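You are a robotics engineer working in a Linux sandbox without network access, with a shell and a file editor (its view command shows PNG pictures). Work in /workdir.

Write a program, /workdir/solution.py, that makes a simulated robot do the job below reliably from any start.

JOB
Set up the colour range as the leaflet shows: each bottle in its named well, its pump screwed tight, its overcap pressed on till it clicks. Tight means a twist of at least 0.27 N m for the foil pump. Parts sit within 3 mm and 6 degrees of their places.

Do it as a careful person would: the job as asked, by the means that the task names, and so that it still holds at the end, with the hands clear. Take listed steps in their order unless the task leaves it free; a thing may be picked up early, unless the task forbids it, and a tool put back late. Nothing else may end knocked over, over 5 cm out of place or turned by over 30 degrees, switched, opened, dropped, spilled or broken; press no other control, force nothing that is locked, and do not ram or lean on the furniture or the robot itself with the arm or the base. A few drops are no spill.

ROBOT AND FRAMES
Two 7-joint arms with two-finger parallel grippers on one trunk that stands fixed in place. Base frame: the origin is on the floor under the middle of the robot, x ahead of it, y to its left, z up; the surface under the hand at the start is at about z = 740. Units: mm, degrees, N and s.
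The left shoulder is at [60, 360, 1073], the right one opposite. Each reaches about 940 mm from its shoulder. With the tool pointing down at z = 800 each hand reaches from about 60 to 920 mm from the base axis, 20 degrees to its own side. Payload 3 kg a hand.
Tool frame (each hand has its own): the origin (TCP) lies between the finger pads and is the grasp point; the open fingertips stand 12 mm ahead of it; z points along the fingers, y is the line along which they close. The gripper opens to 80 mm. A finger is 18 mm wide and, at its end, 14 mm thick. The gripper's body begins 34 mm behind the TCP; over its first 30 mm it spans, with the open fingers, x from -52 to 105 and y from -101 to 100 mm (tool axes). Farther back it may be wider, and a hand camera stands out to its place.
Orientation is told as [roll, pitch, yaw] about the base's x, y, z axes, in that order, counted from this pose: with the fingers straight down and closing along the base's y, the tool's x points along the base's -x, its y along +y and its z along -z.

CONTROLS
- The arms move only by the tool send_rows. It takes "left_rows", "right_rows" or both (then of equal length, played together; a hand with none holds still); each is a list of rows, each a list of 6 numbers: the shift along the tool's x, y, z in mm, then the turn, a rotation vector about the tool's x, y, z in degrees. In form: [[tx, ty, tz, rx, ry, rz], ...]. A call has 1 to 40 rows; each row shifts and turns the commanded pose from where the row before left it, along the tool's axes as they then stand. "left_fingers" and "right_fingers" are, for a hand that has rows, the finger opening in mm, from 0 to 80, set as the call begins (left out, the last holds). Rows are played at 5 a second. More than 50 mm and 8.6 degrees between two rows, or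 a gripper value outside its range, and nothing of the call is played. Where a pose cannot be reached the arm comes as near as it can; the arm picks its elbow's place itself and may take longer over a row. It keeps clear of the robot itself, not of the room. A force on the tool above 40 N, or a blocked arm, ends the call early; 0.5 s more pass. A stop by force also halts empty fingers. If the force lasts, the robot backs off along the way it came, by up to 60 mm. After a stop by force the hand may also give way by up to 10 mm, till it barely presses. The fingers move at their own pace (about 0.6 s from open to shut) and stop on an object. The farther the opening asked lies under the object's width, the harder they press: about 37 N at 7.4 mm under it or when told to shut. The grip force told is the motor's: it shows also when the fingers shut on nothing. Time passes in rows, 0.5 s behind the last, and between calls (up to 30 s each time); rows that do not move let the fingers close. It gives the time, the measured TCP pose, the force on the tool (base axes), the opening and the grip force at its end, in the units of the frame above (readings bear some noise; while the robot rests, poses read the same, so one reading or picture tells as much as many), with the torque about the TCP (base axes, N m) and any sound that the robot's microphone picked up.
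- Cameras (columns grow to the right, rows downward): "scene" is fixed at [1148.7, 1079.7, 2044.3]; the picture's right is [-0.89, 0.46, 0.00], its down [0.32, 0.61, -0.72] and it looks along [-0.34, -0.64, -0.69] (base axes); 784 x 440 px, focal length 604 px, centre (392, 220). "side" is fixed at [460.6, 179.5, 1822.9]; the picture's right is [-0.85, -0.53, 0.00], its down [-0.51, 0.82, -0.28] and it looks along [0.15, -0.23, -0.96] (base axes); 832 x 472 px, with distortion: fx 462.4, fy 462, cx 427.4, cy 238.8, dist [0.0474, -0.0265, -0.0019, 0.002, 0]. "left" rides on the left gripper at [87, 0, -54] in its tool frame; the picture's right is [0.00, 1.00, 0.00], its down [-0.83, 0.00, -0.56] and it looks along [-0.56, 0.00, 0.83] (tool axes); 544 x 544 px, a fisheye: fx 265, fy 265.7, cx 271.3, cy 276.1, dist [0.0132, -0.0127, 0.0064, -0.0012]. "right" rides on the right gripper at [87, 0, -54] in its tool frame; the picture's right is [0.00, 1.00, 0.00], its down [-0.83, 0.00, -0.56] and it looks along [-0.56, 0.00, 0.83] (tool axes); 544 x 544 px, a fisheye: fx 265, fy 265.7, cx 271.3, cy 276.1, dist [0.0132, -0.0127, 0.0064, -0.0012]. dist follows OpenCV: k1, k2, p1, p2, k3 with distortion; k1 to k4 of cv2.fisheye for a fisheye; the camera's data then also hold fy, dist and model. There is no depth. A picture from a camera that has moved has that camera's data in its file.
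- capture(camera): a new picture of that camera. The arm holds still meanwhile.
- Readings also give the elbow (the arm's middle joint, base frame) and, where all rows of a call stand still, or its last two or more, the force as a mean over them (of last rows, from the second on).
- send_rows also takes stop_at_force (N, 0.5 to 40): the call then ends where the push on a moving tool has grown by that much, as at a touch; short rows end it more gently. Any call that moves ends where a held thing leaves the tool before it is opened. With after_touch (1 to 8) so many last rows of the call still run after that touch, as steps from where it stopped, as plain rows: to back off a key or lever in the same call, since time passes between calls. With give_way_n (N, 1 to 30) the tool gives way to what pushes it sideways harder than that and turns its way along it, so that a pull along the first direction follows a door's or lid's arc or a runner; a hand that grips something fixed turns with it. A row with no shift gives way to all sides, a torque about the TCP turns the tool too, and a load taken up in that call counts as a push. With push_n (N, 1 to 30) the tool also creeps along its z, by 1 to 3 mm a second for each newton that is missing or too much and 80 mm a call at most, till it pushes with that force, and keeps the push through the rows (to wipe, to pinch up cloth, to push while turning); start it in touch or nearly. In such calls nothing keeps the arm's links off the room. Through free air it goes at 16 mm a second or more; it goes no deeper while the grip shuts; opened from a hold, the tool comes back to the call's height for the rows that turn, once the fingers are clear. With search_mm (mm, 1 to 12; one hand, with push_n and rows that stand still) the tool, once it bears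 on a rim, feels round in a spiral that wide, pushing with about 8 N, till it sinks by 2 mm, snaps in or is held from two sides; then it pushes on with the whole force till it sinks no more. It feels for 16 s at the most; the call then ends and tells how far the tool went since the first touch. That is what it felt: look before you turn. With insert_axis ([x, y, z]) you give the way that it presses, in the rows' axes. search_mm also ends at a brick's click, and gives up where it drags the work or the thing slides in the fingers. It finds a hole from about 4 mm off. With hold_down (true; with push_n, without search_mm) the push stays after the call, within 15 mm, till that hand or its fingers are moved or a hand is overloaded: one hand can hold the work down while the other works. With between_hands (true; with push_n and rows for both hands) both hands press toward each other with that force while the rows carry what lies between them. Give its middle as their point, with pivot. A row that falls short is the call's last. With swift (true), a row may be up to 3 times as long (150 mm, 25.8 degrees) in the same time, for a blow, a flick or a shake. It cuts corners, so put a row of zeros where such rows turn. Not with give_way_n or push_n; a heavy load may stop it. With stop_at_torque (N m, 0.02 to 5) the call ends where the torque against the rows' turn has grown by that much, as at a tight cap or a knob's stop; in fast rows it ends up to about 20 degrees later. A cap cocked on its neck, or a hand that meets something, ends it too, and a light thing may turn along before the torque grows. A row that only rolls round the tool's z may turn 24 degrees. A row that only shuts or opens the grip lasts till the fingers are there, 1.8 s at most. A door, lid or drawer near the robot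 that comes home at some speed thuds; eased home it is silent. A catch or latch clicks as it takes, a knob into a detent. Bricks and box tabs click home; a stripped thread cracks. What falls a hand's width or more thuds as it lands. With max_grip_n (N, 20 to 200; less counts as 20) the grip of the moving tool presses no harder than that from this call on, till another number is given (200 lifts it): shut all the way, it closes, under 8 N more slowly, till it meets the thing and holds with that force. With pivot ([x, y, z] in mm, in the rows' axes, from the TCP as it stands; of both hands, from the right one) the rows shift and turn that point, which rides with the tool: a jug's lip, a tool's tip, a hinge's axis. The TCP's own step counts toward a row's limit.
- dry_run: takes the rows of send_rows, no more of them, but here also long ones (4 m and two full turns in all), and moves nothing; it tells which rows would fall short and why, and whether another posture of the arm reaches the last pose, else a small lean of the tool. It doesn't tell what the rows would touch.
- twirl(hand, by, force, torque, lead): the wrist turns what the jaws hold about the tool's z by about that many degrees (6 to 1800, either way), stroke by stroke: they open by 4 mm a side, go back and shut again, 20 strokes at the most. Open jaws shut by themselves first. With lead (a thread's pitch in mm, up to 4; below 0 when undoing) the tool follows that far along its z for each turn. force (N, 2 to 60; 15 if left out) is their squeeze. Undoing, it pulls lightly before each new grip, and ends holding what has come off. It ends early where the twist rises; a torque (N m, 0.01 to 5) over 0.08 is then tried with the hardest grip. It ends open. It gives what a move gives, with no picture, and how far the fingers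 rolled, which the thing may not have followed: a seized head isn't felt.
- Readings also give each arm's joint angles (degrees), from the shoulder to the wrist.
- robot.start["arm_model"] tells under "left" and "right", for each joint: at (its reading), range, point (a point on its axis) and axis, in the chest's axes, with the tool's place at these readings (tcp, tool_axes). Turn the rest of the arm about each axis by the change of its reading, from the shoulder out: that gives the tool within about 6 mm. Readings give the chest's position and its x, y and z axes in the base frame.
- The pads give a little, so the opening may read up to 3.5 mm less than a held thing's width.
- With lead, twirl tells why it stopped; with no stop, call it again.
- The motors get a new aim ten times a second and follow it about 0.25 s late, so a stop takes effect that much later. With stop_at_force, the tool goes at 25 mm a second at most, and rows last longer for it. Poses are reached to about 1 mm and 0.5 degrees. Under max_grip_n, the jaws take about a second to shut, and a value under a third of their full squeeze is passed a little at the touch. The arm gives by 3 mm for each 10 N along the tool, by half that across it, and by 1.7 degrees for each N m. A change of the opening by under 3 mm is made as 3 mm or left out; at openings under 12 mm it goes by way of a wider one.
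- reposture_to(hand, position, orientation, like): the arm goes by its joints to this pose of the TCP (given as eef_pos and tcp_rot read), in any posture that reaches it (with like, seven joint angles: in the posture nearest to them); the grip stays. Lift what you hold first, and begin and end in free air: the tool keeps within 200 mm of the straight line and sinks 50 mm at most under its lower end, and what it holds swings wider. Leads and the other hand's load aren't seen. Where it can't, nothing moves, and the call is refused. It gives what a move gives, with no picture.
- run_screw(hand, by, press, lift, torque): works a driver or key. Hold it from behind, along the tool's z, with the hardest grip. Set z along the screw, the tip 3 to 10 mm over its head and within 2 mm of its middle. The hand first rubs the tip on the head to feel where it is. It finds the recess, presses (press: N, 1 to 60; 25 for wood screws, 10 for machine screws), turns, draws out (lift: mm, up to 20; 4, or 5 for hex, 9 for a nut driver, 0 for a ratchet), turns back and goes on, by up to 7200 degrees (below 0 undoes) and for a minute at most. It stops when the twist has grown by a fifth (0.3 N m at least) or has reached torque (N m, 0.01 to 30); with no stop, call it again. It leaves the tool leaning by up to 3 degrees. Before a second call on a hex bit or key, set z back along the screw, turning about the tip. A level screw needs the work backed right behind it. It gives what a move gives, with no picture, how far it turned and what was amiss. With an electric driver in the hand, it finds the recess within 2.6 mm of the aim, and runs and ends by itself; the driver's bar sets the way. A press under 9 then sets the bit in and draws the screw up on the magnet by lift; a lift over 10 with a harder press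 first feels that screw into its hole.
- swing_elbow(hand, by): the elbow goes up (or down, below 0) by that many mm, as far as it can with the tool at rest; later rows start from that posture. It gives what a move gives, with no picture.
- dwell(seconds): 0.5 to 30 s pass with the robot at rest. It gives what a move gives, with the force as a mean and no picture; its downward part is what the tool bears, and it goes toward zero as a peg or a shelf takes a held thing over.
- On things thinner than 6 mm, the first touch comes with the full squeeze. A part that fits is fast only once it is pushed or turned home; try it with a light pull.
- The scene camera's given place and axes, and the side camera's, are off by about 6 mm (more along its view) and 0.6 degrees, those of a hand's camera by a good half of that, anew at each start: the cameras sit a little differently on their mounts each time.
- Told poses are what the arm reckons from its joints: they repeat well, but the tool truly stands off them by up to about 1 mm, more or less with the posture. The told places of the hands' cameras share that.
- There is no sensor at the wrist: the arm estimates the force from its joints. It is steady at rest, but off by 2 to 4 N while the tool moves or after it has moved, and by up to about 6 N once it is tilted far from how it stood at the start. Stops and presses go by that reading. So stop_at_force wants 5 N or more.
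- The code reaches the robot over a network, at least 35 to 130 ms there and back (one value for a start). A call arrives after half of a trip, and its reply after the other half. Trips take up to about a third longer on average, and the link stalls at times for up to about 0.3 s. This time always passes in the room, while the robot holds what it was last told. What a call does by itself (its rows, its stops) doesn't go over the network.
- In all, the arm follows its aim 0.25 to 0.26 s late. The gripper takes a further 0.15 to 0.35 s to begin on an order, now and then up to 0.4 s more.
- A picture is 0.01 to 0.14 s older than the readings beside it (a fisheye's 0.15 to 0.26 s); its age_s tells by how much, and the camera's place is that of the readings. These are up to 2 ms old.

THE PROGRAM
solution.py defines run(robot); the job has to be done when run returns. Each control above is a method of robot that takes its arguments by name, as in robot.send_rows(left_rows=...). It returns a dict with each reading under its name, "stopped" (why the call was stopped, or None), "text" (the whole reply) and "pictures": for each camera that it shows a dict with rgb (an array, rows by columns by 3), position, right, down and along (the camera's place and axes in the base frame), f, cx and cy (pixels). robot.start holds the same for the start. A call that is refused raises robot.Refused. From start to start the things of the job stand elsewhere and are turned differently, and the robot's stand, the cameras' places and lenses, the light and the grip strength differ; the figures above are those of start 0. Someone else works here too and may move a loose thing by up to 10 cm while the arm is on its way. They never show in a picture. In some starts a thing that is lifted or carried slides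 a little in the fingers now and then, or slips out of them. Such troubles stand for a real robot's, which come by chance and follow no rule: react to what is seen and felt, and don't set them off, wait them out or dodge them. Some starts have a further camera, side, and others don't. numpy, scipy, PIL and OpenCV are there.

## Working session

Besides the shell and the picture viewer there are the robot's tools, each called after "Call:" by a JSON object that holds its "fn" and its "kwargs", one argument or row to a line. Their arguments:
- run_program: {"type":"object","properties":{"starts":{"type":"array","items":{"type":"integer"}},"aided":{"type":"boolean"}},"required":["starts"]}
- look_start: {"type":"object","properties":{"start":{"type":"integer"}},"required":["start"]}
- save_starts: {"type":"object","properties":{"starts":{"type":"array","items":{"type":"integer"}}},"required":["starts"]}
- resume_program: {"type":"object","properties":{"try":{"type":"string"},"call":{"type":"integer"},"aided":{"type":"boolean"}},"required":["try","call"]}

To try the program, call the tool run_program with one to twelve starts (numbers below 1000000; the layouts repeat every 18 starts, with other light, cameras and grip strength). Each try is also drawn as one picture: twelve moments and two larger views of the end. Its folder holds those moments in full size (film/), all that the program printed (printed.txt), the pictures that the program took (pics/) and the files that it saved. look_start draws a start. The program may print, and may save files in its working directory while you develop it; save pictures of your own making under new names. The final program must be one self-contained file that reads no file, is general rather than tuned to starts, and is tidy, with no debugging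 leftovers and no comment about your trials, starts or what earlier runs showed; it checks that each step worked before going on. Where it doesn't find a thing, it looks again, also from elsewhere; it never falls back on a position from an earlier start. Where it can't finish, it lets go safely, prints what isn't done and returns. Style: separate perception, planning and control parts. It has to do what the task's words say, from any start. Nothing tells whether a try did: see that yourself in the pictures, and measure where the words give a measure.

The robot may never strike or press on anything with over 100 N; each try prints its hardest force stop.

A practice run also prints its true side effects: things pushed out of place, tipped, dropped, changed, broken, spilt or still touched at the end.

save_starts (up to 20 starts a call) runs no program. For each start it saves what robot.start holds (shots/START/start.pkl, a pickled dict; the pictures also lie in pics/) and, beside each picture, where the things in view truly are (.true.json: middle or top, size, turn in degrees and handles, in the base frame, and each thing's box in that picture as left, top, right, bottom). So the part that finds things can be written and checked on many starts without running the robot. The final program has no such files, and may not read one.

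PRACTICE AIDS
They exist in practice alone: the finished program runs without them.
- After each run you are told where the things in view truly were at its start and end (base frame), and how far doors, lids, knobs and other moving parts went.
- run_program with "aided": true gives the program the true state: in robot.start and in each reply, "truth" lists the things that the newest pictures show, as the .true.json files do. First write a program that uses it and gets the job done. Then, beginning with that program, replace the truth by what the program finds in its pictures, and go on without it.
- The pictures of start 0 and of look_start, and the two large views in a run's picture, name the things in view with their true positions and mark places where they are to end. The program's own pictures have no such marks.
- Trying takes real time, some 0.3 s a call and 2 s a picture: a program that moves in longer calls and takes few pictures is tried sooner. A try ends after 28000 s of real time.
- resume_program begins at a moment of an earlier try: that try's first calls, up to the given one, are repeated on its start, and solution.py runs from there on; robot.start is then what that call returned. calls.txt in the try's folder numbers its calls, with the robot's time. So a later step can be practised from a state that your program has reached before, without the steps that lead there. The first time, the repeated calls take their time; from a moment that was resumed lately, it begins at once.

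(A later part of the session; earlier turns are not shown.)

View /workdir/runs/022_start7/film.png

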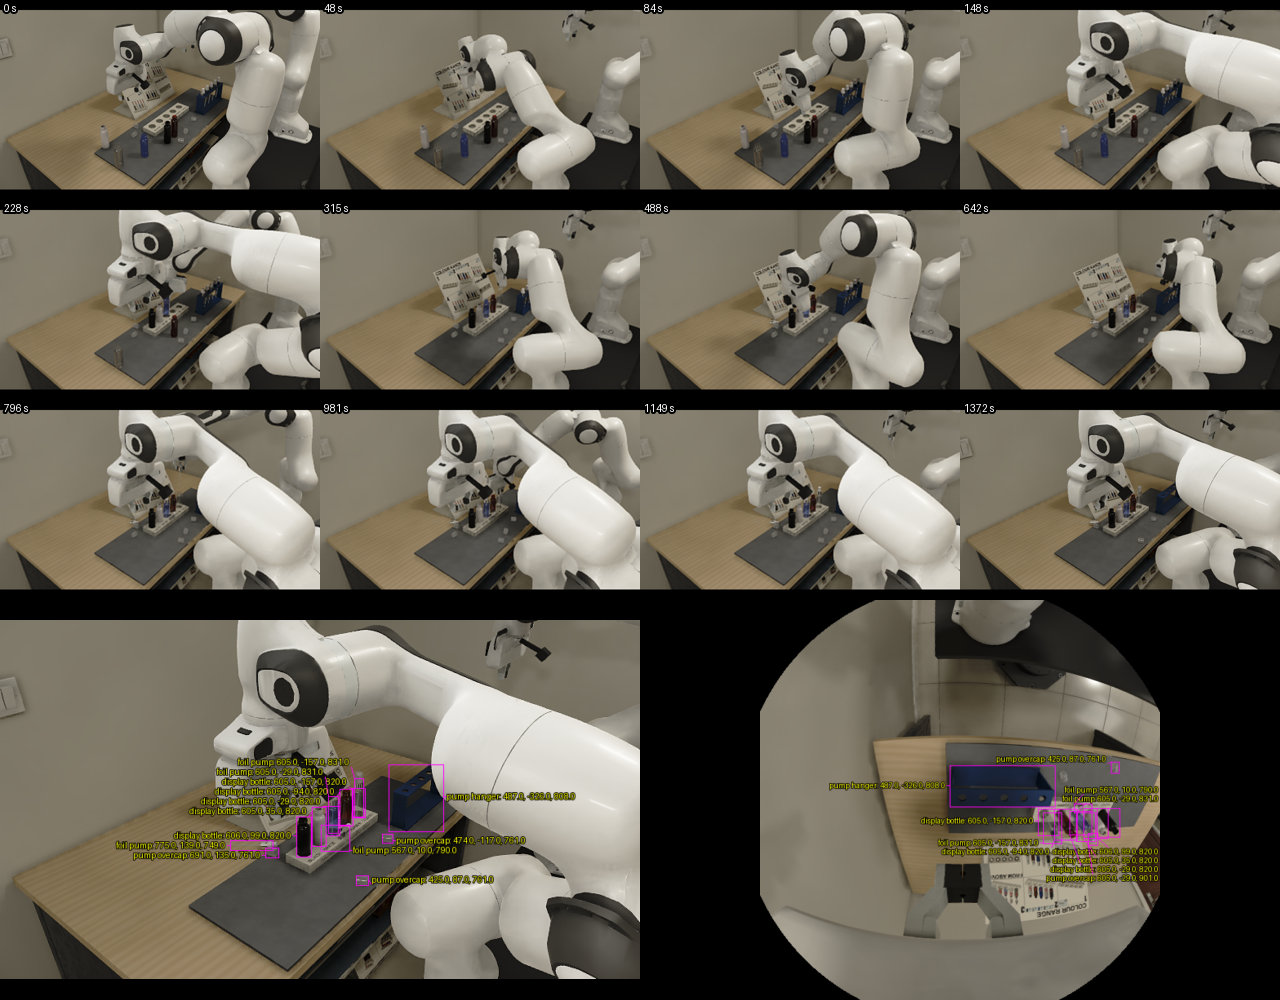

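```bash
cd /workdir; ls; wc -l src/*.py dev/*.py; cat src/a_model.py
```

```text
base.py
build.py
cam.py
caprows.pkl
crops.py
data.py
dev
ex1.py
ex10.py
ex11.py
ex12.py
ex2.py
ex3.py
ex4.py
ex5.py
ex6.py
ex7.py
ex8.py
ex9.py
fit0.py
kin.py
lay.py
meas.py
mont.py
pics
prof.py
runs
shots
sol.py
solution.py
src
start0
sv
t1.py
t10.py
t11.py
t12.py
t13.py
t14.py
t15.py
t16.py
t2.py
t3.py
t4.py
t5.py
t6.py
t7.py
t8.py
t9.py
t_kin.py
truth.py
v
vg.py
   318 src/a_model.py
   187 src/b1_view.py
   138 src/b2_parts.py
   127 src/b2b_contour.py
    24 src/b3_leaflet.py
    60 src/b4_looks.py
   241 src/c1_plan.py
   146 src/c2_grips.py
   196 src/d_control.py
    55 src/e1_crew.py
   150 src/e2_eyes.py
   179 src/e3_skills.py
   144 src/e4_job.py
    97 dev/log.py
    15 dev/prof.py
    30 dev/survey.py
     1 dev/tr.py
  2108 total
"""Sets up the colour range: bottles into their wells, pumps screwed tight, overcaps clicked on.

The file has five parts: the model of the things, perception, planning, control and the job.
Lengths are in mm, angles in degrees unless a name says otherwise, forces in N.
"""
import copy
import itertools
import math
from dataclasses import dataclass, field, replace
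from typing import NamedTuple

import cv2
import numpy as np
from scipy import ndimage
from scipy.optimize import least_squares, linear_sum_assignment
from scipy.spatial.transform import Rotation, Slerp

# ======================================================================================
# Model: geometry, and the shapes of the things and of the hand
# ======================================================================================

UP = np.array([0.0, 0.0, 1.0])
SIDES = ("left", "right")


class Trouble(Exception):
    """A step went wrong in a way that a fresh look and another try may mend."""


class Gone(Trouble):
    """A part is not where it should be."""

    def __init__(self, part):
        super().__init__(f"the {part} is not where it was")
        self.part = part


class Stuck(Exception):
    """There is no way to go on with this step."""


def unit(v):
    v = np.asarray(v, float)
    return v / (np.linalg.norm(v, axis=-1, keepdims=True) + 1e-12)


def dot(a, b):
    return (a * b).sum(-1)


def heading(angle):
    """Level unit vector(s) at that angle from the x axis."""
    a = np.radians(angle)
    return np.stack([np.cos(a), np.sin(a), np.zeros_like(a)], -1)


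def bearing(v):
    return np.degrees(np.arctan2(v[..., 1], v[..., 0]))


def angle_between(a, b):
    return np.degrees(np.arccos(np.clip(dot(unit(a), unit(b)), -1, 1)))


def turn(axis, angle):
    """Rotation matrix (or matrices) about an axis."""
    return Rotation.from_rotvec(np.radians(angle)[..., None] * unit(axis)).as_matrix()


def frame(z, x):
    """Axes with that z, and with x as near to the given one as can be."""
    z = unit(z)
    x = unit(x - z * dot(x, z)[..., None])
    z = np.broadcast_to(z, x.shape)
    return np.stack([x, np.cross(z, x), z], -1)


def across(axis):
    """Some unit vector at a right angle to the axis: the most upward one, if it lies."""
    axis = np.asarray(axis, float)
    other = np.where(np.abs(axis[..., 2:]) < 0.9, UP, [1.0, 0.0, 0.0])
    return unit(other - axis * dot(other, axis)[..., None])


def grid(*axes):
    """All combinations of the given values, one to a row."""
    return np.stack(np.meshgrid(*axes, indexing="ij"), -1).reshape(-1, len(axes)).astype(float)


class Pose(NamedTuple):
    """A place and axes; both may have a leading dimension, for many poses at once."""
    p: np.ndarray
    R: np.ndarray

    def at(self, index):
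        return Pose(self.p[index], self.R[index])

    def shifted(self, by):
        return Pose(self.p + by, self.R)

    def raised(self, by):
        return self.shifted(np.asarray(by, float)[..., None] * UP)

    def outer(self, points):
        """From this frame into the base frame."""
        points = np.asarray(points, float)
        origin = self.p[:, None] if self.p.ndim == 2 and points.ndim == 2 else self.p
        return points @ np.swapaxes(self.R, -1, -2) + origin

    def inner(self, points):
        """From the base frame into this one."""
        return (points - self.p) @ self.R


class Shape(NamedTuple):
    """A turned part, as sections (from, to, radius at from, radius at to) along its axis."""
    name: str
    sections: tuple

    @property
    def bottom(self):
        return self.sections[0][0]

    @property
    def top(self):
        return self.sections[-1][1]

    @property
    def radius(self):
        return max(max(section[2:]) for section in self.sections)


BOTTLE = Shape("bottle", ((0, 95, 18.7, 18.7), (95, 106, 18.7, 11), (106, 125, 11.2, 11.2)))
PUMP = Shape("pump", ((-102, 0, 2, 2), (0, 21, 13.5, 13.5), (21, 30, 10, 10), (30, 44, 8, 8)))
CAP = Shape("overcap", ((0, 28, 11.5, 11.5),))
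SHAPES = (BOTTLE, PUMP, CAP)

# The station's frame has its origin on the plinth's top, in the middle well; y runs along the wells.
WELL_NAMES = ("black", "white", "blue", "amber", "clear")
WELLS = np.array([[0.0, 64.0 * (2 - i), 0.0] for i in range(5)])
WELL_RADIUS, WELL_FLOOR = 19.6, -17.0
RACK_SLOTS = np.array([[-117.3, -196.5 - 50 * i, 90.0] for i in range(5)])
PLINTH_HEIGHT = 775.0


class Box(NamedTuple):
    x0: float
    x1: float
    y0: float
    y1: float
    top: float

    @property
    def corners(self):
        return np.array([[self.x0, self.y0, self.top], [self.x1, self.y0, self.top],
                         [self.x1, self.y1, self.top], [self.x0, self.y1, self.top]])

    def holds(self, points, margin=0.0):
        x, y = points[..., 0], points[..., 1]
        return (x > self.x0 - margin) & (x < self.x1 + margin) & (y > self.y0 - margin) & (y < self.y1 + margin)


TABLE = Box(-225, 568, -652, 650, -35)
MAT = Box(-214, 105, -440, 440, -25)
PLINTH = Box(-50, 34.7, -165.7, 165.7, 0)
RACK = Box(-141, -94, -424, -168, 90)
RACK_FOOT = Box(-149, -86, -424, -168, -20)
WALLS = (Box(-900, 900, -900, -655, 900), Box(570, 900, -900, 900, 900))
LEAFLET_WIDTH, LEAFLET_HEIGHT, LEAFLET_LEAN, LEAFLET_LEDGE = 421.0, 301.0, 30.0, 5.5

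# Heights of one part's foot over that of the part that bears it.
PUMP_ON_RIM, PUMP_SEATED, PUMP_TIGHT = 124.0, 113.5, 109.0
CAP_RESTING, CAP_CLICKED = 21.0, 20.0

# The hand, in the tool's frame.
CAMERA_AT = np.array([87.0, 0.0, -54.0])
CAMERA_DIP = 56.0
FINGER_AHEAD, FINGER_HALF = 11.5, 9.0
HAND_BLOCKS = (((-19, 19), (-102, 102), (-48, -34)), ((-31, 31), (-102, 102), (-115, -48)),
               ((-53, -28), (-20, 20), (-85, -44)), ((75, 110), (-14, 14), (-85, -50)),
               ((28, 80), (-14, 14), (-105, -80)), ((-50, 88), (-62, 62), (-150, -115)),
               ((-44, 44), (-44, 44), (-180, -150)))


def finger_blocks(opening):
    """Each finger as a slim tip and two thicker stretches behind it."""
    half = opening / 2
    steps = ((FINGER_HALF, 15, (-2, FINGER_AHEAD)), (10, 20, (-12, -2)), (10.5, 26, (-34, -12)))
    return tuple(((-x, x), tuple(sorted((side * half, side * (half + thick)))), z)
                 for side in (1, -1) for x, thick, z in steps)


@dataclass(eq=False)
class Part:
    """A bottle, pump or overcap: where its foot is, and which way its axis points from there."""
    shape: Shape
    foot: np.ndarray
    axis: np.ndarray = field(default_factory=UP.copy)
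    colour: str = ""
    tints: np.ndarray = None    # of a bottle: how unlike each colour it looks
    oriented: bool = False      # of an overcap: whether its foot is known to be the open end

    def __str__(self):
        return f"{self.colour} {self.shape.name}".strip()

    def point(self, along):
        return self.foot + np.asarray(along, float)[..., None] * self.axis

    @property
    def middle(self):
        return self.point(self.shape.top / 2)

    @property
    def lying(self):
        return abs(self.axis[2]) < 0.7

    def rings(self, along, radius, count=12):
        """Points on circles round the axis: one circle for each place along it."""
        axes = frame(self.axis, across(self.axis))
        circle = heading(np.arange(count) * 360 / count) @ axes.T
        return self.point(along)[:, None] + np.asarray(radius, float)[:, None, None] * circle

    def hulls(self):
        """The corners of each section."""
        return [self.rings([a, b], [ra, rb]).reshape(-1, 3) for a, b, ra, rb in self.shape.sections]

    def distance(self, points):
        """How far the points are from the part's axis, as seen from above."""
        start, span = self.point(self.shape.bottom)[:2], (self.shape.top - self.shape.bottom) * self.axis[:2]
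        share = np.clip((points[..., :2] - start) @ span / (span @ span + 1e-9), 0, 1)
        return np.linalg.norm(points[..., :2] - start - share[..., None] * span, axis=-1)

    def overlaps(self, other):
        core = self.point(np.linspace(5, self.shape.top - 5, 6))
        return other.distance(core).min() < 0.7 * (self.shape.radius + other.shape.radius)

    def seen_from(self, pose):
        return replace(self, foot=pose.inner(self.foot), axis=self.axis @ pose.R)

    def carried_by(self, pose):
        return replace(self, foot=pose.outer(self.foot), axis=pose.R @ self.axis)

    def move_to(self, other):
        self.foot, self.axis = other.foot, other.axis

    def turn_round(self):
        self.foot, self.axis = self.point(self.shape.top), -self.axis


@dataclass(eq=False)
class Well:
    """One well of the plinth, and how far its work has come."""
    name: str
    floor: np.ndarray
    parts: list = field(default_factory=list)
    tight: bool = False
    clicked: bool = False

    def has(self, shape):
        return any(part.shape is shape for part in self.parts)

    def seat(self, shape):
        """Where the next part, of that shape, comes to rest."""
        if shape is BOTTLE:
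            return Part(BOTTLE, self.floor)
        return Part(shape, self.parts[-1].point(PUMP_SEATED if shape is PUMP else CAP_RESTING))

    def finished(self):
        """The three parts as they are to end."""
        heights = (0, PUMP_TIGHT, PUMP_TIGHT + CAP_CLICKED)
        return [Part(shape, self.floor + height * UP) for shape, height in zip(SHAPES, heights)]


class World:
    """What is known of the table: the station, the leaflet, the loose parts and the wells."""

    def __init__(self, station):
        self.station = station
        self.leaflet = None
        self.loose, self.carried = [], []
        self.wells = [Well(name, station.outer(at + WELL_FLOOR * UP)) for name, at in zip(WELL_NAMES, WELLS)]

    @property
    def parts(self):
        return self.loose + [part for well in self.wells for part in well.parts]

    def all_loose(self, shape):
        return [part for part in self.loose if part.shape is shape]

    def missing(self, shape):
        return len(self.wells) - sum(part.shape is shape for part in self.parts + self.carried)

    def ground(self, points):
        """The height of the table, mat or plinth under each point."""
        local = self.station.inner(points)
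        top = np.where(PLINTH.holds(local), PLINTH.top, np.where(MAT.holds(local), MAT.top, TABLE.top))
        return self.station.p[2] + top

    def under_leaflet(self, points):
        stand = Box(0, 200, -LEAFLET_WIDTH / 2, LEAFLET_WIDTH / 2, 0)
        return np.zeros(len(points), bool) if self.leaflet is None else stand.holds(self.leaflet.inner(points))

    def leaflet_hulls(self):
        """The leaflet on its stand, as steps; till it is found, all the room that it may take."""
        if self.leaflet is None:
            return [self.station.outer(Box(110 + 0.55 * up, 570, -450, 380, TABLE.top + up + 27).corners)
                    for up in range(0, 270, 27)]
        slope = math.tan(math.radians(LEAFLET_LEAN))
        top = LEAFLET_HEIGHT * math.cos(math.radians(LEAFLET_LEAN)) + 2
        half = LEAFLET_WIDTH / 2 + 3
        return [self.leaflet.outer(Box(slope * up - 4, 200, -half, half, up + top / 20).corners)
                for up in np.arange(20) * top / 20]

    def fixed_hulls(self):
        boxes = [PLINTH, RACK, RACK_FOOT, *WALLS]
        if self.missing(BOTTLE):
            boxes.append(TABLE._replace(top=MAT.top + BOTTLE.top))
        return [self.station.outer(box.corners) for box in boxes] + self.leaflet_hulls()
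```

```bash
cd /workdir; cat src/d_control.py src/e1_crew.py
```

```text
# ======================================================================================
# Control: moving one hand, and feeling with it
# ======================================================================================

class Link:
    """The robot, its latest readings, and the snaps that it has heard."""

    def __init__(self, robot):
        self.robot = robot
        self.readings = robot.start
        self.snaps = 0

    def call(self, control, **arguments):
        try:
            self.readings = getattr(self.robot, control)(**arguments)
        except self.robot.Refused as refusal:
            raise Trouble(f"{control} was refused: {refusal}") from refusal
        sounds = [line for line in self.readings["text"].splitlines() if line.startswith("heard")]
        self.snaps += any("snap" in line or "click" in line for line in sounds)
        return self.readings


def rows_through(places, turns):
    """One row for each step from pose to pose."""
    back = turns[:-1].inv()
    return np.c_[back.apply(np.diff(places, axis=0)), (back * turns[1:]).as_rotvec(degrees=True)].tolist()


def rows_along(path, step, sweep=7.5):
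    """Rows that follow a path evenly, each at most so many mm and degrees long."""
    turns = Rotation.from_matrix(path.R)
    lengths = np.maximum(np.linalg.norm(np.diff(path.p, axis=0), axis=1) / step,
                         np.degrees((turns[:-1].inv() * turns[1:]).magnitude()) / sweep)
    marks = np.r_[0, np.cumsum(lengths + 1e-6)]
    even = np.linspace(0, marks[-1], math.ceil(marks[-1]) + 1)
    places = np.stack([np.interp(even, marks, column) for column in path.p.T], 1)
    return rows_through(places, Slerp(marks, turns)(even))


def line(start, end):
    return Pose(np.array([start.p, end.p]), np.array([start.R, end.R]))


class Hand:
    """One arm with its gripper. Moves start from the measured pose."""
    DOWNWARD = np.diag([-1.0, 1.0, -1.0])
    STILL = [0.0] * 6
    FAST, BRISK, CAREFUL, GENTLE = 32.0, 22.0, 12.0, 3.5    # mm a row
    TOUCH = 7.0
    STIFFNESS = 1.7     # N for each mm that the arm is told to go into something

    def __init__(self, link, side):
        self.link, self.side = link, side
        self.load = None            # what it holds, in the tool's frame
        self.lean = np.zeros(3)     # how far beyond its place the tool is told to be while it presses

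    def _reading(self, name):
        return self.link.readings[f"{self.side}_{name}"]

    @property
    def pose(self):
        R = Rotation.from_euler("xyz", self._reading("tcp_rot"), degrees=True).as_matrix() @ self.DOWNWARD
        return Pose(np.array(self._reading("eef_pos"), float), R)

    @property
    def joints(self):
        return np.radians(self._reading("joint angles"))

    @property
    def width(self):
        return self._reading("width")

    @property
    def push(self):
        """How hard the tool pushes downward."""
        return self._reading("ft_force")[2]

    @property
    def squeezing(self):
        return self._reading("grip_force") > 6 and self.width > 8

    def play(self, rows, fingers=None, **options):
        """Plays rows and tells why they were stopped, if they were."""
        if fingers is not None:
            options[f"{self.side}_fingers"] = float(fingers)
        for first in range(0, len(rows), 40):
            stopped = self.link.call("send_rows", **{f"{self.side}_rows": rows[first:first + 40]}, **options)["stopped"]
            self.check_hold()
            if stopped:
                return stopped
        return None

    def check_hold(self):
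        if self.load is not None and not self.squeezing:
            raise Trouble(f"the {self.load} slipped out of the {self.side} hand")

    def rest(self, seconds=0.5):
        self.link.call("dwell", seconds=seconds)
        self.check_hold()

    def picture(self):
        """A picture of the hand's camera, taken at rest."""
        self.rest()
        return self.link.robot.capture(camera=self.side)["pictures"][self.side]

    def follow(self, path, step, fingers=None):
        """Goes along a path through free air."""
        stopped = self.play(rows_along(path, step), fingers)
        if stopped or np.linalg.norm(self.pose.p - path.p[-1]) > 8:
            raise Trouble(f"the {self.side} arm did not get through: {stopped}")

    def move(self, pose, step=CAREFUL, fingers=None):
        self.follow(line(self.pose, pose), step, fingers)

    def settle_at(self, pose):
        """Goes to a pose close by, and makes up for what it misses it by."""
        for _ in range(3):
            if np.linalg.norm(self.pose.p - pose.p) < 0.4 and np.abs(self.pose.R - pose.R).max() < 0.006:
                break
            self.play(rows_along(line(self.pose, pose), self.CAREFUL, 3.0) + [self.STILL] * 2)

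    def can_follow(self, path, last):
        keep = np.unique(np.linspace(0, len(path.p) - 1, 30).round().astype(int))
        rows = rows_through(np.vstack([self.pose.p, path.p[keep], last.p]),
                            Rotation.from_matrix([self.pose.R, *path.R[keep], last.R]))
        return "fall short" not in self.link.robot.dry_run(**{f"{self.side}_rows": rows})["text"]

    def travel(self, path, fingers=None):
        """Straight up to the path's start, and along it."""
        if path.p[0, 2] - self.pose.p[2] > 1:
            self.move(path.at(0), self.BRISK)
        onward = Pose(np.vstack([self.pose.p, path.p[1:]]), np.vstack([self.pose.R[None], path.R[1:]]))
        self.follow(onward, self.FAST, fingers)

    def reposture(self, pose, q):
        angles = Rotation.from_matrix(pose.R @ self.DOWNWARD).as_euler("xyz", degrees=True)
        self.link.call("reposture_to", hand=self.side, position=pose.p.tolist(), orientation=angles.tolist(),
                       like=np.degrees(q).tolist())
        self.check_hold()

    def shift(self, by, step=GENTLE, wait=1, **options):
        """Shifts the tool's aim by a vector of the base frame."""
        return self.play(rows_along(line(self.pose, self.pose.shifted(by)), step) + [self.STILL] * wait, **options)

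    def sink(self, height, step=GENTLE):
        """Goes straight down to that height, or till it touches; tells how far above the height it stays."""
        for _ in range(5):
            before = self.pose.p[2]
            if not self.shift((height - before) * UP, step, stop_at_force=self.TOUCH):
                short = self.pose.p[2] - height
                if short > 1:
                    self.shift(short * UP)
                return short
            if before - self.pose.p[2] < 1:
                break
        return self.pose.p[2] - height

    def shut(self, squeeze=200.0):
        """Closes gently first, so that the part finds its place between the fingers."""
        for limit in sorted({20.0, squeeze}):
            self.play([self.STILL] * 4, fingers=0, max_grip_n=limit)

    def open(self, opening):
        self.load = None
        self.play([self.STILL] * 4, fingers=opening)

    def leaning(self, act):
        """Does something while pressing, and keeps count of how far the aim then lies beyond the tool."""
        aim = self.pose.p + self.lean
        stopped, shifted = act()
        self.lean = np.zeros(3) if stopped else aim + shifted - self.pose.p
        return stopped

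    def bear_down(self, spot, push, lowest):
        """Presses downward till the force reads that much, and keeps the tool over the spot meanwhile."""
        for _ in range(9):
            lack, aside = push - self.push, (spot - self.pose.p) * [1, 1, 0]
            if abs(lack) < 1.5 and np.linalg.norm(aside) < 1.2:
                return
            if self.pose.p[2] < lowest or np.linalg.norm(self.lean) > 32:
                raise Trouble(f"the {self.side} hand finds nothing firm to press on")
            by = 0.8 * aside - np.clip(lack / self.STIFFNESS, -4, 6) * UP
            self.leaning(lambda: (self.shift(by, wait=2), by))

    def roll(self, angle, step, **options):
        """Rolls the tool clockwise round its own axis."""
        count = math.ceil(angle / step)
        return self.leaning(lambda: (self.play([[0, 0, 0, 0, 0, angle / count]] * count, **options), 0))

    def ease(self):
        """Stops pressing."""
        lean, self.lean = self.lean, np.zeros(3)
        if np.linalg.norm(lean) > 0.5:
            self.shift(-lean, 6.0)


# ======================================================================================
# The job: getting about, looking, handling, and the order of the work
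# ======================================================================================

class Arms:
    """Both arms: one works while the other keeps out of its way."""

    def __init__(self, robot):
        self.link = Link(robot)
        self.hands = {side: Hand(self.link, side) for side in SIDES}
        self.planner = Planner(robot.start)
        self.world = None
        self.active = None

    def relief(self, without=()):
        return Relief(self.world, [part for part in self.world.parts if part not in without])

    def use(self, side):
        if self.active != side:
            self.park(SIDES[1 - SIDES.index(side)])
            self.active = side
        return self.hands[side]

    def park(self, side):
        stop = self.planner.parking(side)
        if np.linalg.norm(self.hands[side].pose.p - stop.pose.p) > 10 and not self._travel(stop):
            self.rise(self.hands[side], 90)
            self.hands[side].reposture(stop.pose, stop.q)

    def rise(self, hand, more=0.0):
        """Straight up, clear of everything."""
        lack = more - self.relief().gap(hand.pose.outer(hand_points(hand.width, hand.load)), TRAVEL)
        if lack > 1:
            hand.shift(lack * UP, Hand.BRISK)

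    def _travel(self, stop, opening=None):
        hand = self.hands[stop.side]
        body = hand_points(max(hand.width, opening or 0), hand.load)
        for path in self.planner.routes(hand.pose, hand.joints, stop, self.relief(), body):
            if hand.can_follow(path, stop.pose):
                hand.travel(path, opening)
                return True
        return False

    def go_above(self, stop, opening=None):
        """Brings a hand over a stop, at a height that is clear of everything; if need be, by way of its parking place."""
        hand = self.use(stop.side)
        if not self._travel(stop, opening):
            self.park(stop.side)
            hand.reposture(*self.planner.parking(stop.side)[1:3])
            if not self._travel(stop, opening):
                raise Trouble(f"no route for the {stop.side} arm")
        return hand
```

```bash
cd /workdir; cat src/e2_eyes.py src/e3_skills.py
```

```text
class Eyes:
    """Takes views with the hands' cameras, and keeps the world up to date with them."""
    # Viewpoints: a target in the station's frame, then the camera's azimuth, elevation and distance from it.
    PLINTH_VIEWS = (((0, 0, 0), 180, 62, 330), ((0, 30, 0), 110, 55, 290), ((0, 10, 0), 180, 85, 250),
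                    ((0, 20, 0), 240, 58, 280), ((0, 40, 0), 160, 40, 350))
    NEAR_VIEWS = (((200, 60, 60), 170, 40, 400), ((-110, 160, -15), 180, 70, 290))
    FAR_VIEWS = (((-110, 400, -15), 180, 70, 290), ((-40, 340, -15), 100, 52, 340), ((30, 500, -15), 180, 70, 290),
                 ((130, 380, -15), 180, 68, 300), ((70, 180, -15), 180, 72, 290), ((-50, 290, -15), 250, 55, 320))
    RACK_VIEWS = (((-117, 300, 100), 180, 55, 220), ((-110, 60, -15), 180, 75, 290))
    USUAL_AREA, WHOLE_AREA = Box(-225, 330, -200, 640, 0), Box(-225, 400, -640, 640, 0)
    # The certainty from which on a part counts as found, standing and lying.
    SURE = {BOTTLE: (0.14, 0.21), PUMP: (np.inf, 0.15), CAP: (0.2, 0.15)}
    STILL_THERE = 0.10

    def __init__(self, arms):
        self.arms = arms
        self.mounts = {side: np.zeros(6) for side in SIDES}
        self.white = None
        self.tours_left = 10

    @property
    def world(self):
        return self.arms.world

    def view(self, hand):
        view = View(hand.picture(), hand.pose, hand.width, hand.load)
        view.pose = view.mounted(self.mounts[hand.side])
        return view

    def fit(self, part, views, reach):
        """The part where the views show it, with an eye to what hides it; and its certainty."""
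        standing_pump = part.shape is PUMP and not part.lying
        floor = part.foot[2] if standing_pump else self.world.ground(part.middle)
        return refit(part, views, reach, self.world.parts, floor - 1)

    def look(self, wish, sides=SIDES, subject=None):
        """A view from about the wished place, by the hand that can best take it; None if none can."""
        arms = self.arms
        relief, blinds = arms.relief(), arms.relief(without=[subject])
        stops = [arms.planner.viewpoint(hand.side, relief, blinds, wish, hand.joints, hand.load, hand.width)
                 for hand in map(arms.hands.get, sides)]
        stop = min(filter(None, stops), key=lambda stop: stop.cost + 4 * (stop.side != arms.active), default=None)
        if stop is None:
            return None
        hand = arms.go_above(stop)
        if np.linalg.norm(hand.pose.p - stop.pose.p) > 5:
            hand.move(stop.pose, Hand.CAREFUL + 3)
        return self.view(hand)

    def looks(self, wishes, sides=SIDES, subject=None):
        return list(filter(None, (self.look(wish, sides, subject) for wish in wishes)))

    def tour(self, side, spots, swing=0.0):
        """Views by one hand; the right one takes them mirrored."""
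        station, sign = self.world.station, 1 if side == "left" else -1
        return self.looks([Wish(station.outer(np.array(target) * [1, sign, 1]),
                                bearing(station.R[:, 0]) + sign * (azimuth + swing), elevation, distance)
                           for target, azimuth, elevation, distance in spots], [side])

    def find_station(self):
        """Finds the station roughly, in the first pictures or else in new ones from over the table."""
        arms = self.arms
        views = [View(picture, arms.hands[name].pose if name in SIDES else None)
                 for name, picture in arms.link.robot.start["pictures"].items()]
        station = locate_station(views)
        for hand, _ in itertools.product(arms.hands.values(), range(3)):
            if station is None:
                hand.move(Pose(hand.pose.p + 15 * UP, hand.pose.R @ turn([0, 1, 0], 12.0)))
                views.append(self.view(hand))
                station = locate_station(views)
        if station is None:
            raise Stuck("the plinth with the wells is not to be seen")
        arms.world = World(station)

    def survey(self):
        """Measures the station and the cameras' mounts, and finds the leaflet and the parts."""
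        self.find_station()
        near = {"right": self.tour("right", self.PLINTH_VIEWS)}
        wide = {"right": self.tour("right", self.RACK_VIEWS)}
        near["left"] = self.tour("left", self.PLINTH_VIEWS)
        wide["left"] = self.tour("left", self.NEAR_VIEWS + self.FAR_VIEWS)
        station, self.mounts, misfits = calibrate(self.world.station, near)
        if np.median(misfits) > 0.8:
            raise Trouble("the plinth's edges do not fit the pictures")
        for side in SIDES:
            for view in near[side] + wide[side]:
                view.pose = view.mounted(self.mounts[side])
        views = near["right"] + wide["right"] + near["left"] + wide["left"]
        self.arms.world = world = World(station)
        world.leaflet = locate_leaflet(station, near["right"][::2] + near["left"][::2] + wide["left"][::5])
        self.white = white_point(world, views)
        for slot in station.outer(RACK_SLOTS):
            pump, quality = self.fit(Part(PUMP, slot), views, 3.0)
            if quality > self.STILL_THERE:
                world.loose.append(pump)
        for shape in (BOTTLE, CAP):
            self.note(shape, views, self.USUAL_AREA)

    def note(self, shape, views, area):
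        """Adds to the world as many of the missing parts of that shape as the views surely show."""
        world = self.world
        for lying in (shape is not BOTTLE, shape is BOTTLE):
            sure = self.SURE[shape][lying]
            if world.missing(shape) and np.isfinite(sure):
                for part, quality in find_parts(world, shape, lying, views, area, world.missing(shape)):
                    if quality > sure:
                        part.oriented = shape is not CAP or not lying
                        part.tints = tint_misfit(part, views, self.white) if shape is BOTTLE else None
                        world.loose.append(part)
        name_bottles(world)

    def search(self, shape, near=None):
        """Looks for the missing parts of a shape: round the place where one went missing, then everywhere."""
        station = self.world.station
        if near is not None and self.world.missing(shape):
            x, y, _ = np.clip(station.inner(near), [-170, -600, 0], [120, 600, 0])
            views = self.looks(Wish(station.outer([x, y, MAT.top] + 45 * heading(azimuth)), azimuth, 68, 300)
                               for azimuth in (90.0, 160.0, 200.0, 270.0))
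            self.note(shape, views, Box(x - 170, x + 170, y - 170, y + 170, 0))
        views = []
        for swing in (0, 35):
            for side in SIDES:
                if self.world.missing(shape) and self.tours_left:
                    self.tours_left -= 1
                    views += self.tour(side, self.PLINTH_VIEWS[1:4] + self.NEAR_VIEWS[1:] + self.FAR_VIEWS, swing)
                    self.note(shape, views, self.WHOLE_AREA)

    def confirm(self, part, views, reach=6.0):
        """Corrects a loose part's place by the views. If it is not there, it counts as missing."""
        fitted, quality = self.fit(part, views, reach)
        if quality < self.STILL_THERE:
            self.world.loose.remove(part)
            raise Gone(part)
        part.move_to(fitted)

    def orient(self, cap):
        """Looks at a lying overcap from both ends, till it is plain which one is open."""
        views = []
        for swing, elevation in ((0, 70), (22, 66), (-22, 74), (8, 62)):
            views += self.looks((Wish(cap.middle, bearing(cap.axis) + end + swing, elevation, 165) for end in (0, 180)),
                                subject=cap)
            self.confirm(cap, views)
            vote = foot_is_open(cap, views)
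            if abs(vote) > 0.32 / len(views):
                break
        if vote < 0:
            cap.turn_round()
        cap.oriented = True


class Skills:
    """What one hand does with one part, each step checked by sight or by feel."""
    STANDOFF = 30.0
    # Where else to try, in mm from the aim, when a part catches on a rim.
    OFFSETS = np.vstack([np.zeros(3), 1.5 * heading(np.arange(0.0, 360, 90)), 3.0 * heading(np.arange(45.0, 405, 60))])
    SCREW_PUSH, CAP_PUSH = 32.0, 32.0
    THREAD_TURN, TIGHT_TWIST = 500.0, 0.3

    def __init__(self, arms, eyes):
        self.arms, self.eyes = arms, eyes

    @property
    def world(self):
        return self.arms.world

    def pick(self, transfer):
        """Takes the part in the planned grip, after a look from above and another from close by."""
        part, grip, fit = transfer.part, transfer.grip, FITS[transfer.part.shape]
        hand = self.arms.go_above(transfer.pick, fit.opening)
        views = [self.eyes.view(hand)]
        self.eyes.confirm(part, views)
        hand.move(aligned(transfer.pick.pose, grip.held, part).raised(self.STANDOFF))
        views.append(self.eyes.view(hand))
        self.eyes.confirm(part, views[1:], 3.0)
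        pose = aligned(transfer.pick.pose, grip.held, part)
        hand.settle_at(pose.raised(self.STANDOFF))
        if hand.sink(pose.p[2], 5.0) > 2:
            raise Trouble(f"the fingers met something on their way to the {part}")
        hand.shut(fit.squeeze)
        if not -3.5 < hand.width - grip.width < 2:
            raise Trouble(f"the fingers did not close well on the {part}")
        held = part.seen_from(hand.pose)
        if abs(grip.held.axis[1]) < 0.5:
            held.foot, held.axis = held.foot * [1, 0, 1], unit(held.axis * [1, 0, 1])
        self.world.loose.remove(part)
        self.world.carried.append(held)
        hand.load = held
        hand.move(hand.pose.raised(20 - part.shape.bottom * (not part.lying)))
        return hand

    def bring_over(self, hand, goal, below=None):
        """Carries the load to just over the goal; `below` is the part that is to bear it. Tells the pose to end in."""
        relief = self.arms.relief(without=[below] * (goal.shape is CAP))
        stop = Handling(self.arms.planner, self.world).put(hand.side, hand.load, goal, relief, hand.joints)
        if stop is None:
            raise Trouble(f"the {hand.side} hand cannot put the {hand.load} down as it holds it")
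        self.arms.go_above(stop)
        return stop.pose

    def put_down(self, hand, goal):
        """Sets the load down at a free spot."""
        pose = self.bring_over(hand, goal)
        self.eyes.view(hand)
        hand.move(aligned(pose, hand.load, goal).raised(15))
        hand.sink(aligned(pose, hand.load, goal).p[2] - 4)
        part = self.release(hand)
        (part.foot,), (part.axis,) = resting(self.world, part.shape, goal.lying, np.array([[*part.middle[:2], bearing(part.axis)]]))
        self.world.loose.append(part)
        self.leave(hand)

    def release(self, hand):
        """Opens the fingers; tells where the part then is."""
        part = hand.load.carried_by(hand.pose)
        hand.open(FITS[part.shape].opening)
        self.world.carried.clear()
        return part

    def leave(self, hand):
        hand.move(hand.pose.raised(45))

    def measure(self, well, views):
        """Corrects the place of what stands in a well, and tells how certain it is."""
        top = well.parts[-1]
        fitted, quality = self.eyes.fit(top, views, 2.0)
        if quality > Eyes.STILL_THERE:
            for part in well.parts:
                part.foot = part.foot + (fitted.foot - top.foot)
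        return quality

    def insert(self, hand, well):
        """Lowers the load into its seat at the well. It is still held afterwards."""
        shape = hand.load.shape
        entry = {BOTTLE: -WELL_FLOOR, PUMP: BOTTLE.top - PUMP_SEATED - PUMP.bottom, CAP: PUMP.top - CAP_RESTING}[shape]
        pose = self.bring_over(hand, well.seat(shape), well.parts[-1] if well.parts else None)
        views = [self.eyes.view(hand)]
        hand.move(aligned(pose, hand.load, well.seat(shape)).raised(entry + 12))
        views.append(self.eyes.view(hand))
        if well.parts:
            self.measure(well, views)
        pose = aligned(pose, hand.load, well.seat(shape))
        above = entry + 12
        for offset in self.OFFSETS:
            hand.settle_at(pose.shifted(offset).raised(above))
            short = hand.sink(pose.p[2] - 2.5, 4.0) - 2.5
            if short < 2.5:
                return
            above = short + 2.5
            hand.shift(2.5 * UP)
        raise Trouble(f"the {hand.load} does not go into its place at the {well.name} well")

    def let_stand(self, hand, well):
        """Lets go of a part that sits in its seat, and looks whether it stays there."""
        seat, part = well.seat(hand.load.shape), self.release(hand)
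        part.move_to(seat)
        well.parts.append(part)
        self.leave(hand)
        if self.measure(well, [self.eyes.view(hand)]) < Eyes.STILL_THERE:
            well.parts.pop()
            raise Gone(part)

    def stand_over(self, well, height, opening, without):
        """Brings an upright hand over a well, free to roll as far as its wrist goes. Tells the hand and its pose."""
        relief, place = self.arms.relief(without), well.parts[-1].foot * [1, 1, 0] + height * UP
        stops = [self.arms.planner.upright(side, place, relief, opening) for side in SIDES]
        stop = min(filter(None, stops), key=lambda stop: stop.cost + 1.5 * (stop.side != self.arms.active), default=None)
        if stop is None:
            raise Stuck(f"no hand can stand upright over the {well.name} well")
        return self.arms.go_above(stop, opening), stop.pose

    def screw(self, well):
        """Screws the pump down stroke by stroke. The push keeps the bottle from turning till the pump is tight."""
        bottle, pump = well.parts
        fit, along = FITS[PUMP], -side_grip(PUMP, 0).held.foot @ side_grip(PUMP, 0).held.axis
        hand, pose = self.stand_over(well, pump.foot[2] + along, fit.opening, [pump])
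        chain, turned = self.arms.planner.chains[hand.side], 0.0
        self.measure(well, [self.eyes.view(hand)])
        hand.move(Pose(pump.point(along + 20), pose.R))
        while not well.tight:
            if turned > 4 * self.THREAD_TURN:
                raise Trouble(f"the pump at the {well.name} well does not come tight")
            pump.foot[2] = bottle.foot[2] + np.interp(turned, [0, 540], [PUMP_SEATED, PUMP_TIGHT])
            hand.settle_at(Pose(pump.foot * [1, 1, 0] + hand.pose.p[2] * UP, pose.R))
            if abs(hand.sink(pump.foot[2] + along)) > 2:
                raise Trouble(f"the fingers met something at the {well.name} well")
            hand.shut()
            if not -3.5 < hand.width - fit.width < 2:
                raise Trouble(f"the fingers did not close well on the pump at the {well.name} well")
            idle, lowest = hand.push, hand.pose.p[2] - 8
            room = math.degrees(hand.joints[6] - chain.low[6]) - 5
            hand.bear_down(well.floor, idle + self.SCREW_PUSH, lowest)
            if turned > self.THREAD_TURN:
                well.tight = bool(hand.roll(40, 5, stop_at_torque=self.TIGHT_TWIST))
                room = 90 if well.tight else room - 40
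            for _ in range(3):
                hand.bear_down(well.floor, idle + self.SCREW_PUSH, lowest)
                hand.roll(room / 3, 15)
            turned += room
            hand.ease()
            upright = frame(-UP, hand.pose.R[:, 0])
            hand.settle_at(Pose(well.floor * [1, 1, 0] + (hand.pose.p[2] + 0.5) * UP, upright))
            hand.open(fit.opening)
            bottle.foot[:2] = pump.foot[:2] = well.floor[:2]
            if not well.tight:
                hand.play([[0, 0, 0, 0, 0, -room / 14]] * 14)
                pose = Pose(pose.p, frame(-UP, hand.pose.R[:, 0]))
        self.leave(hand)
        self.measure(well, [self.eyes.view(hand)])

    def press(self, well):
        """Presses the overcap with the shut fingers till it clicks."""
        cap = well.parts[-1]
        height = cap.foot[2] + CAP.top + FINGER_AHEAD
        hand, pose = self.stand_over(well, height, 0.0, [cap])
        hand.move(pose.raised(10))
        hand.settle_at(pose.raised(10))
        idle, snaps = hand.push, self.arms.link.snaps
        if abs(hand.sink(height - 6) - 6) > 3.5:
            raise Trouble(f"the overcap at the {well.name} well is not at its height")
        for push in np.linspace(0.4, 1, 4) * self.CAP_PUSH:
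            if self.arms.link.snaps == snaps:
                hand.bear_down(cap.foot, idle + push, height - 9)
        hand.ease()
        well.clicked = self.arms.link.snaps > snaps
        self.leave(hand)
        if not well.clicked:
            raise Trouble(f"the overcap at the {well.name} well did not click")
        cap.foot[2] = well.parts[1].foot[2] + CAP_CLICKED
```

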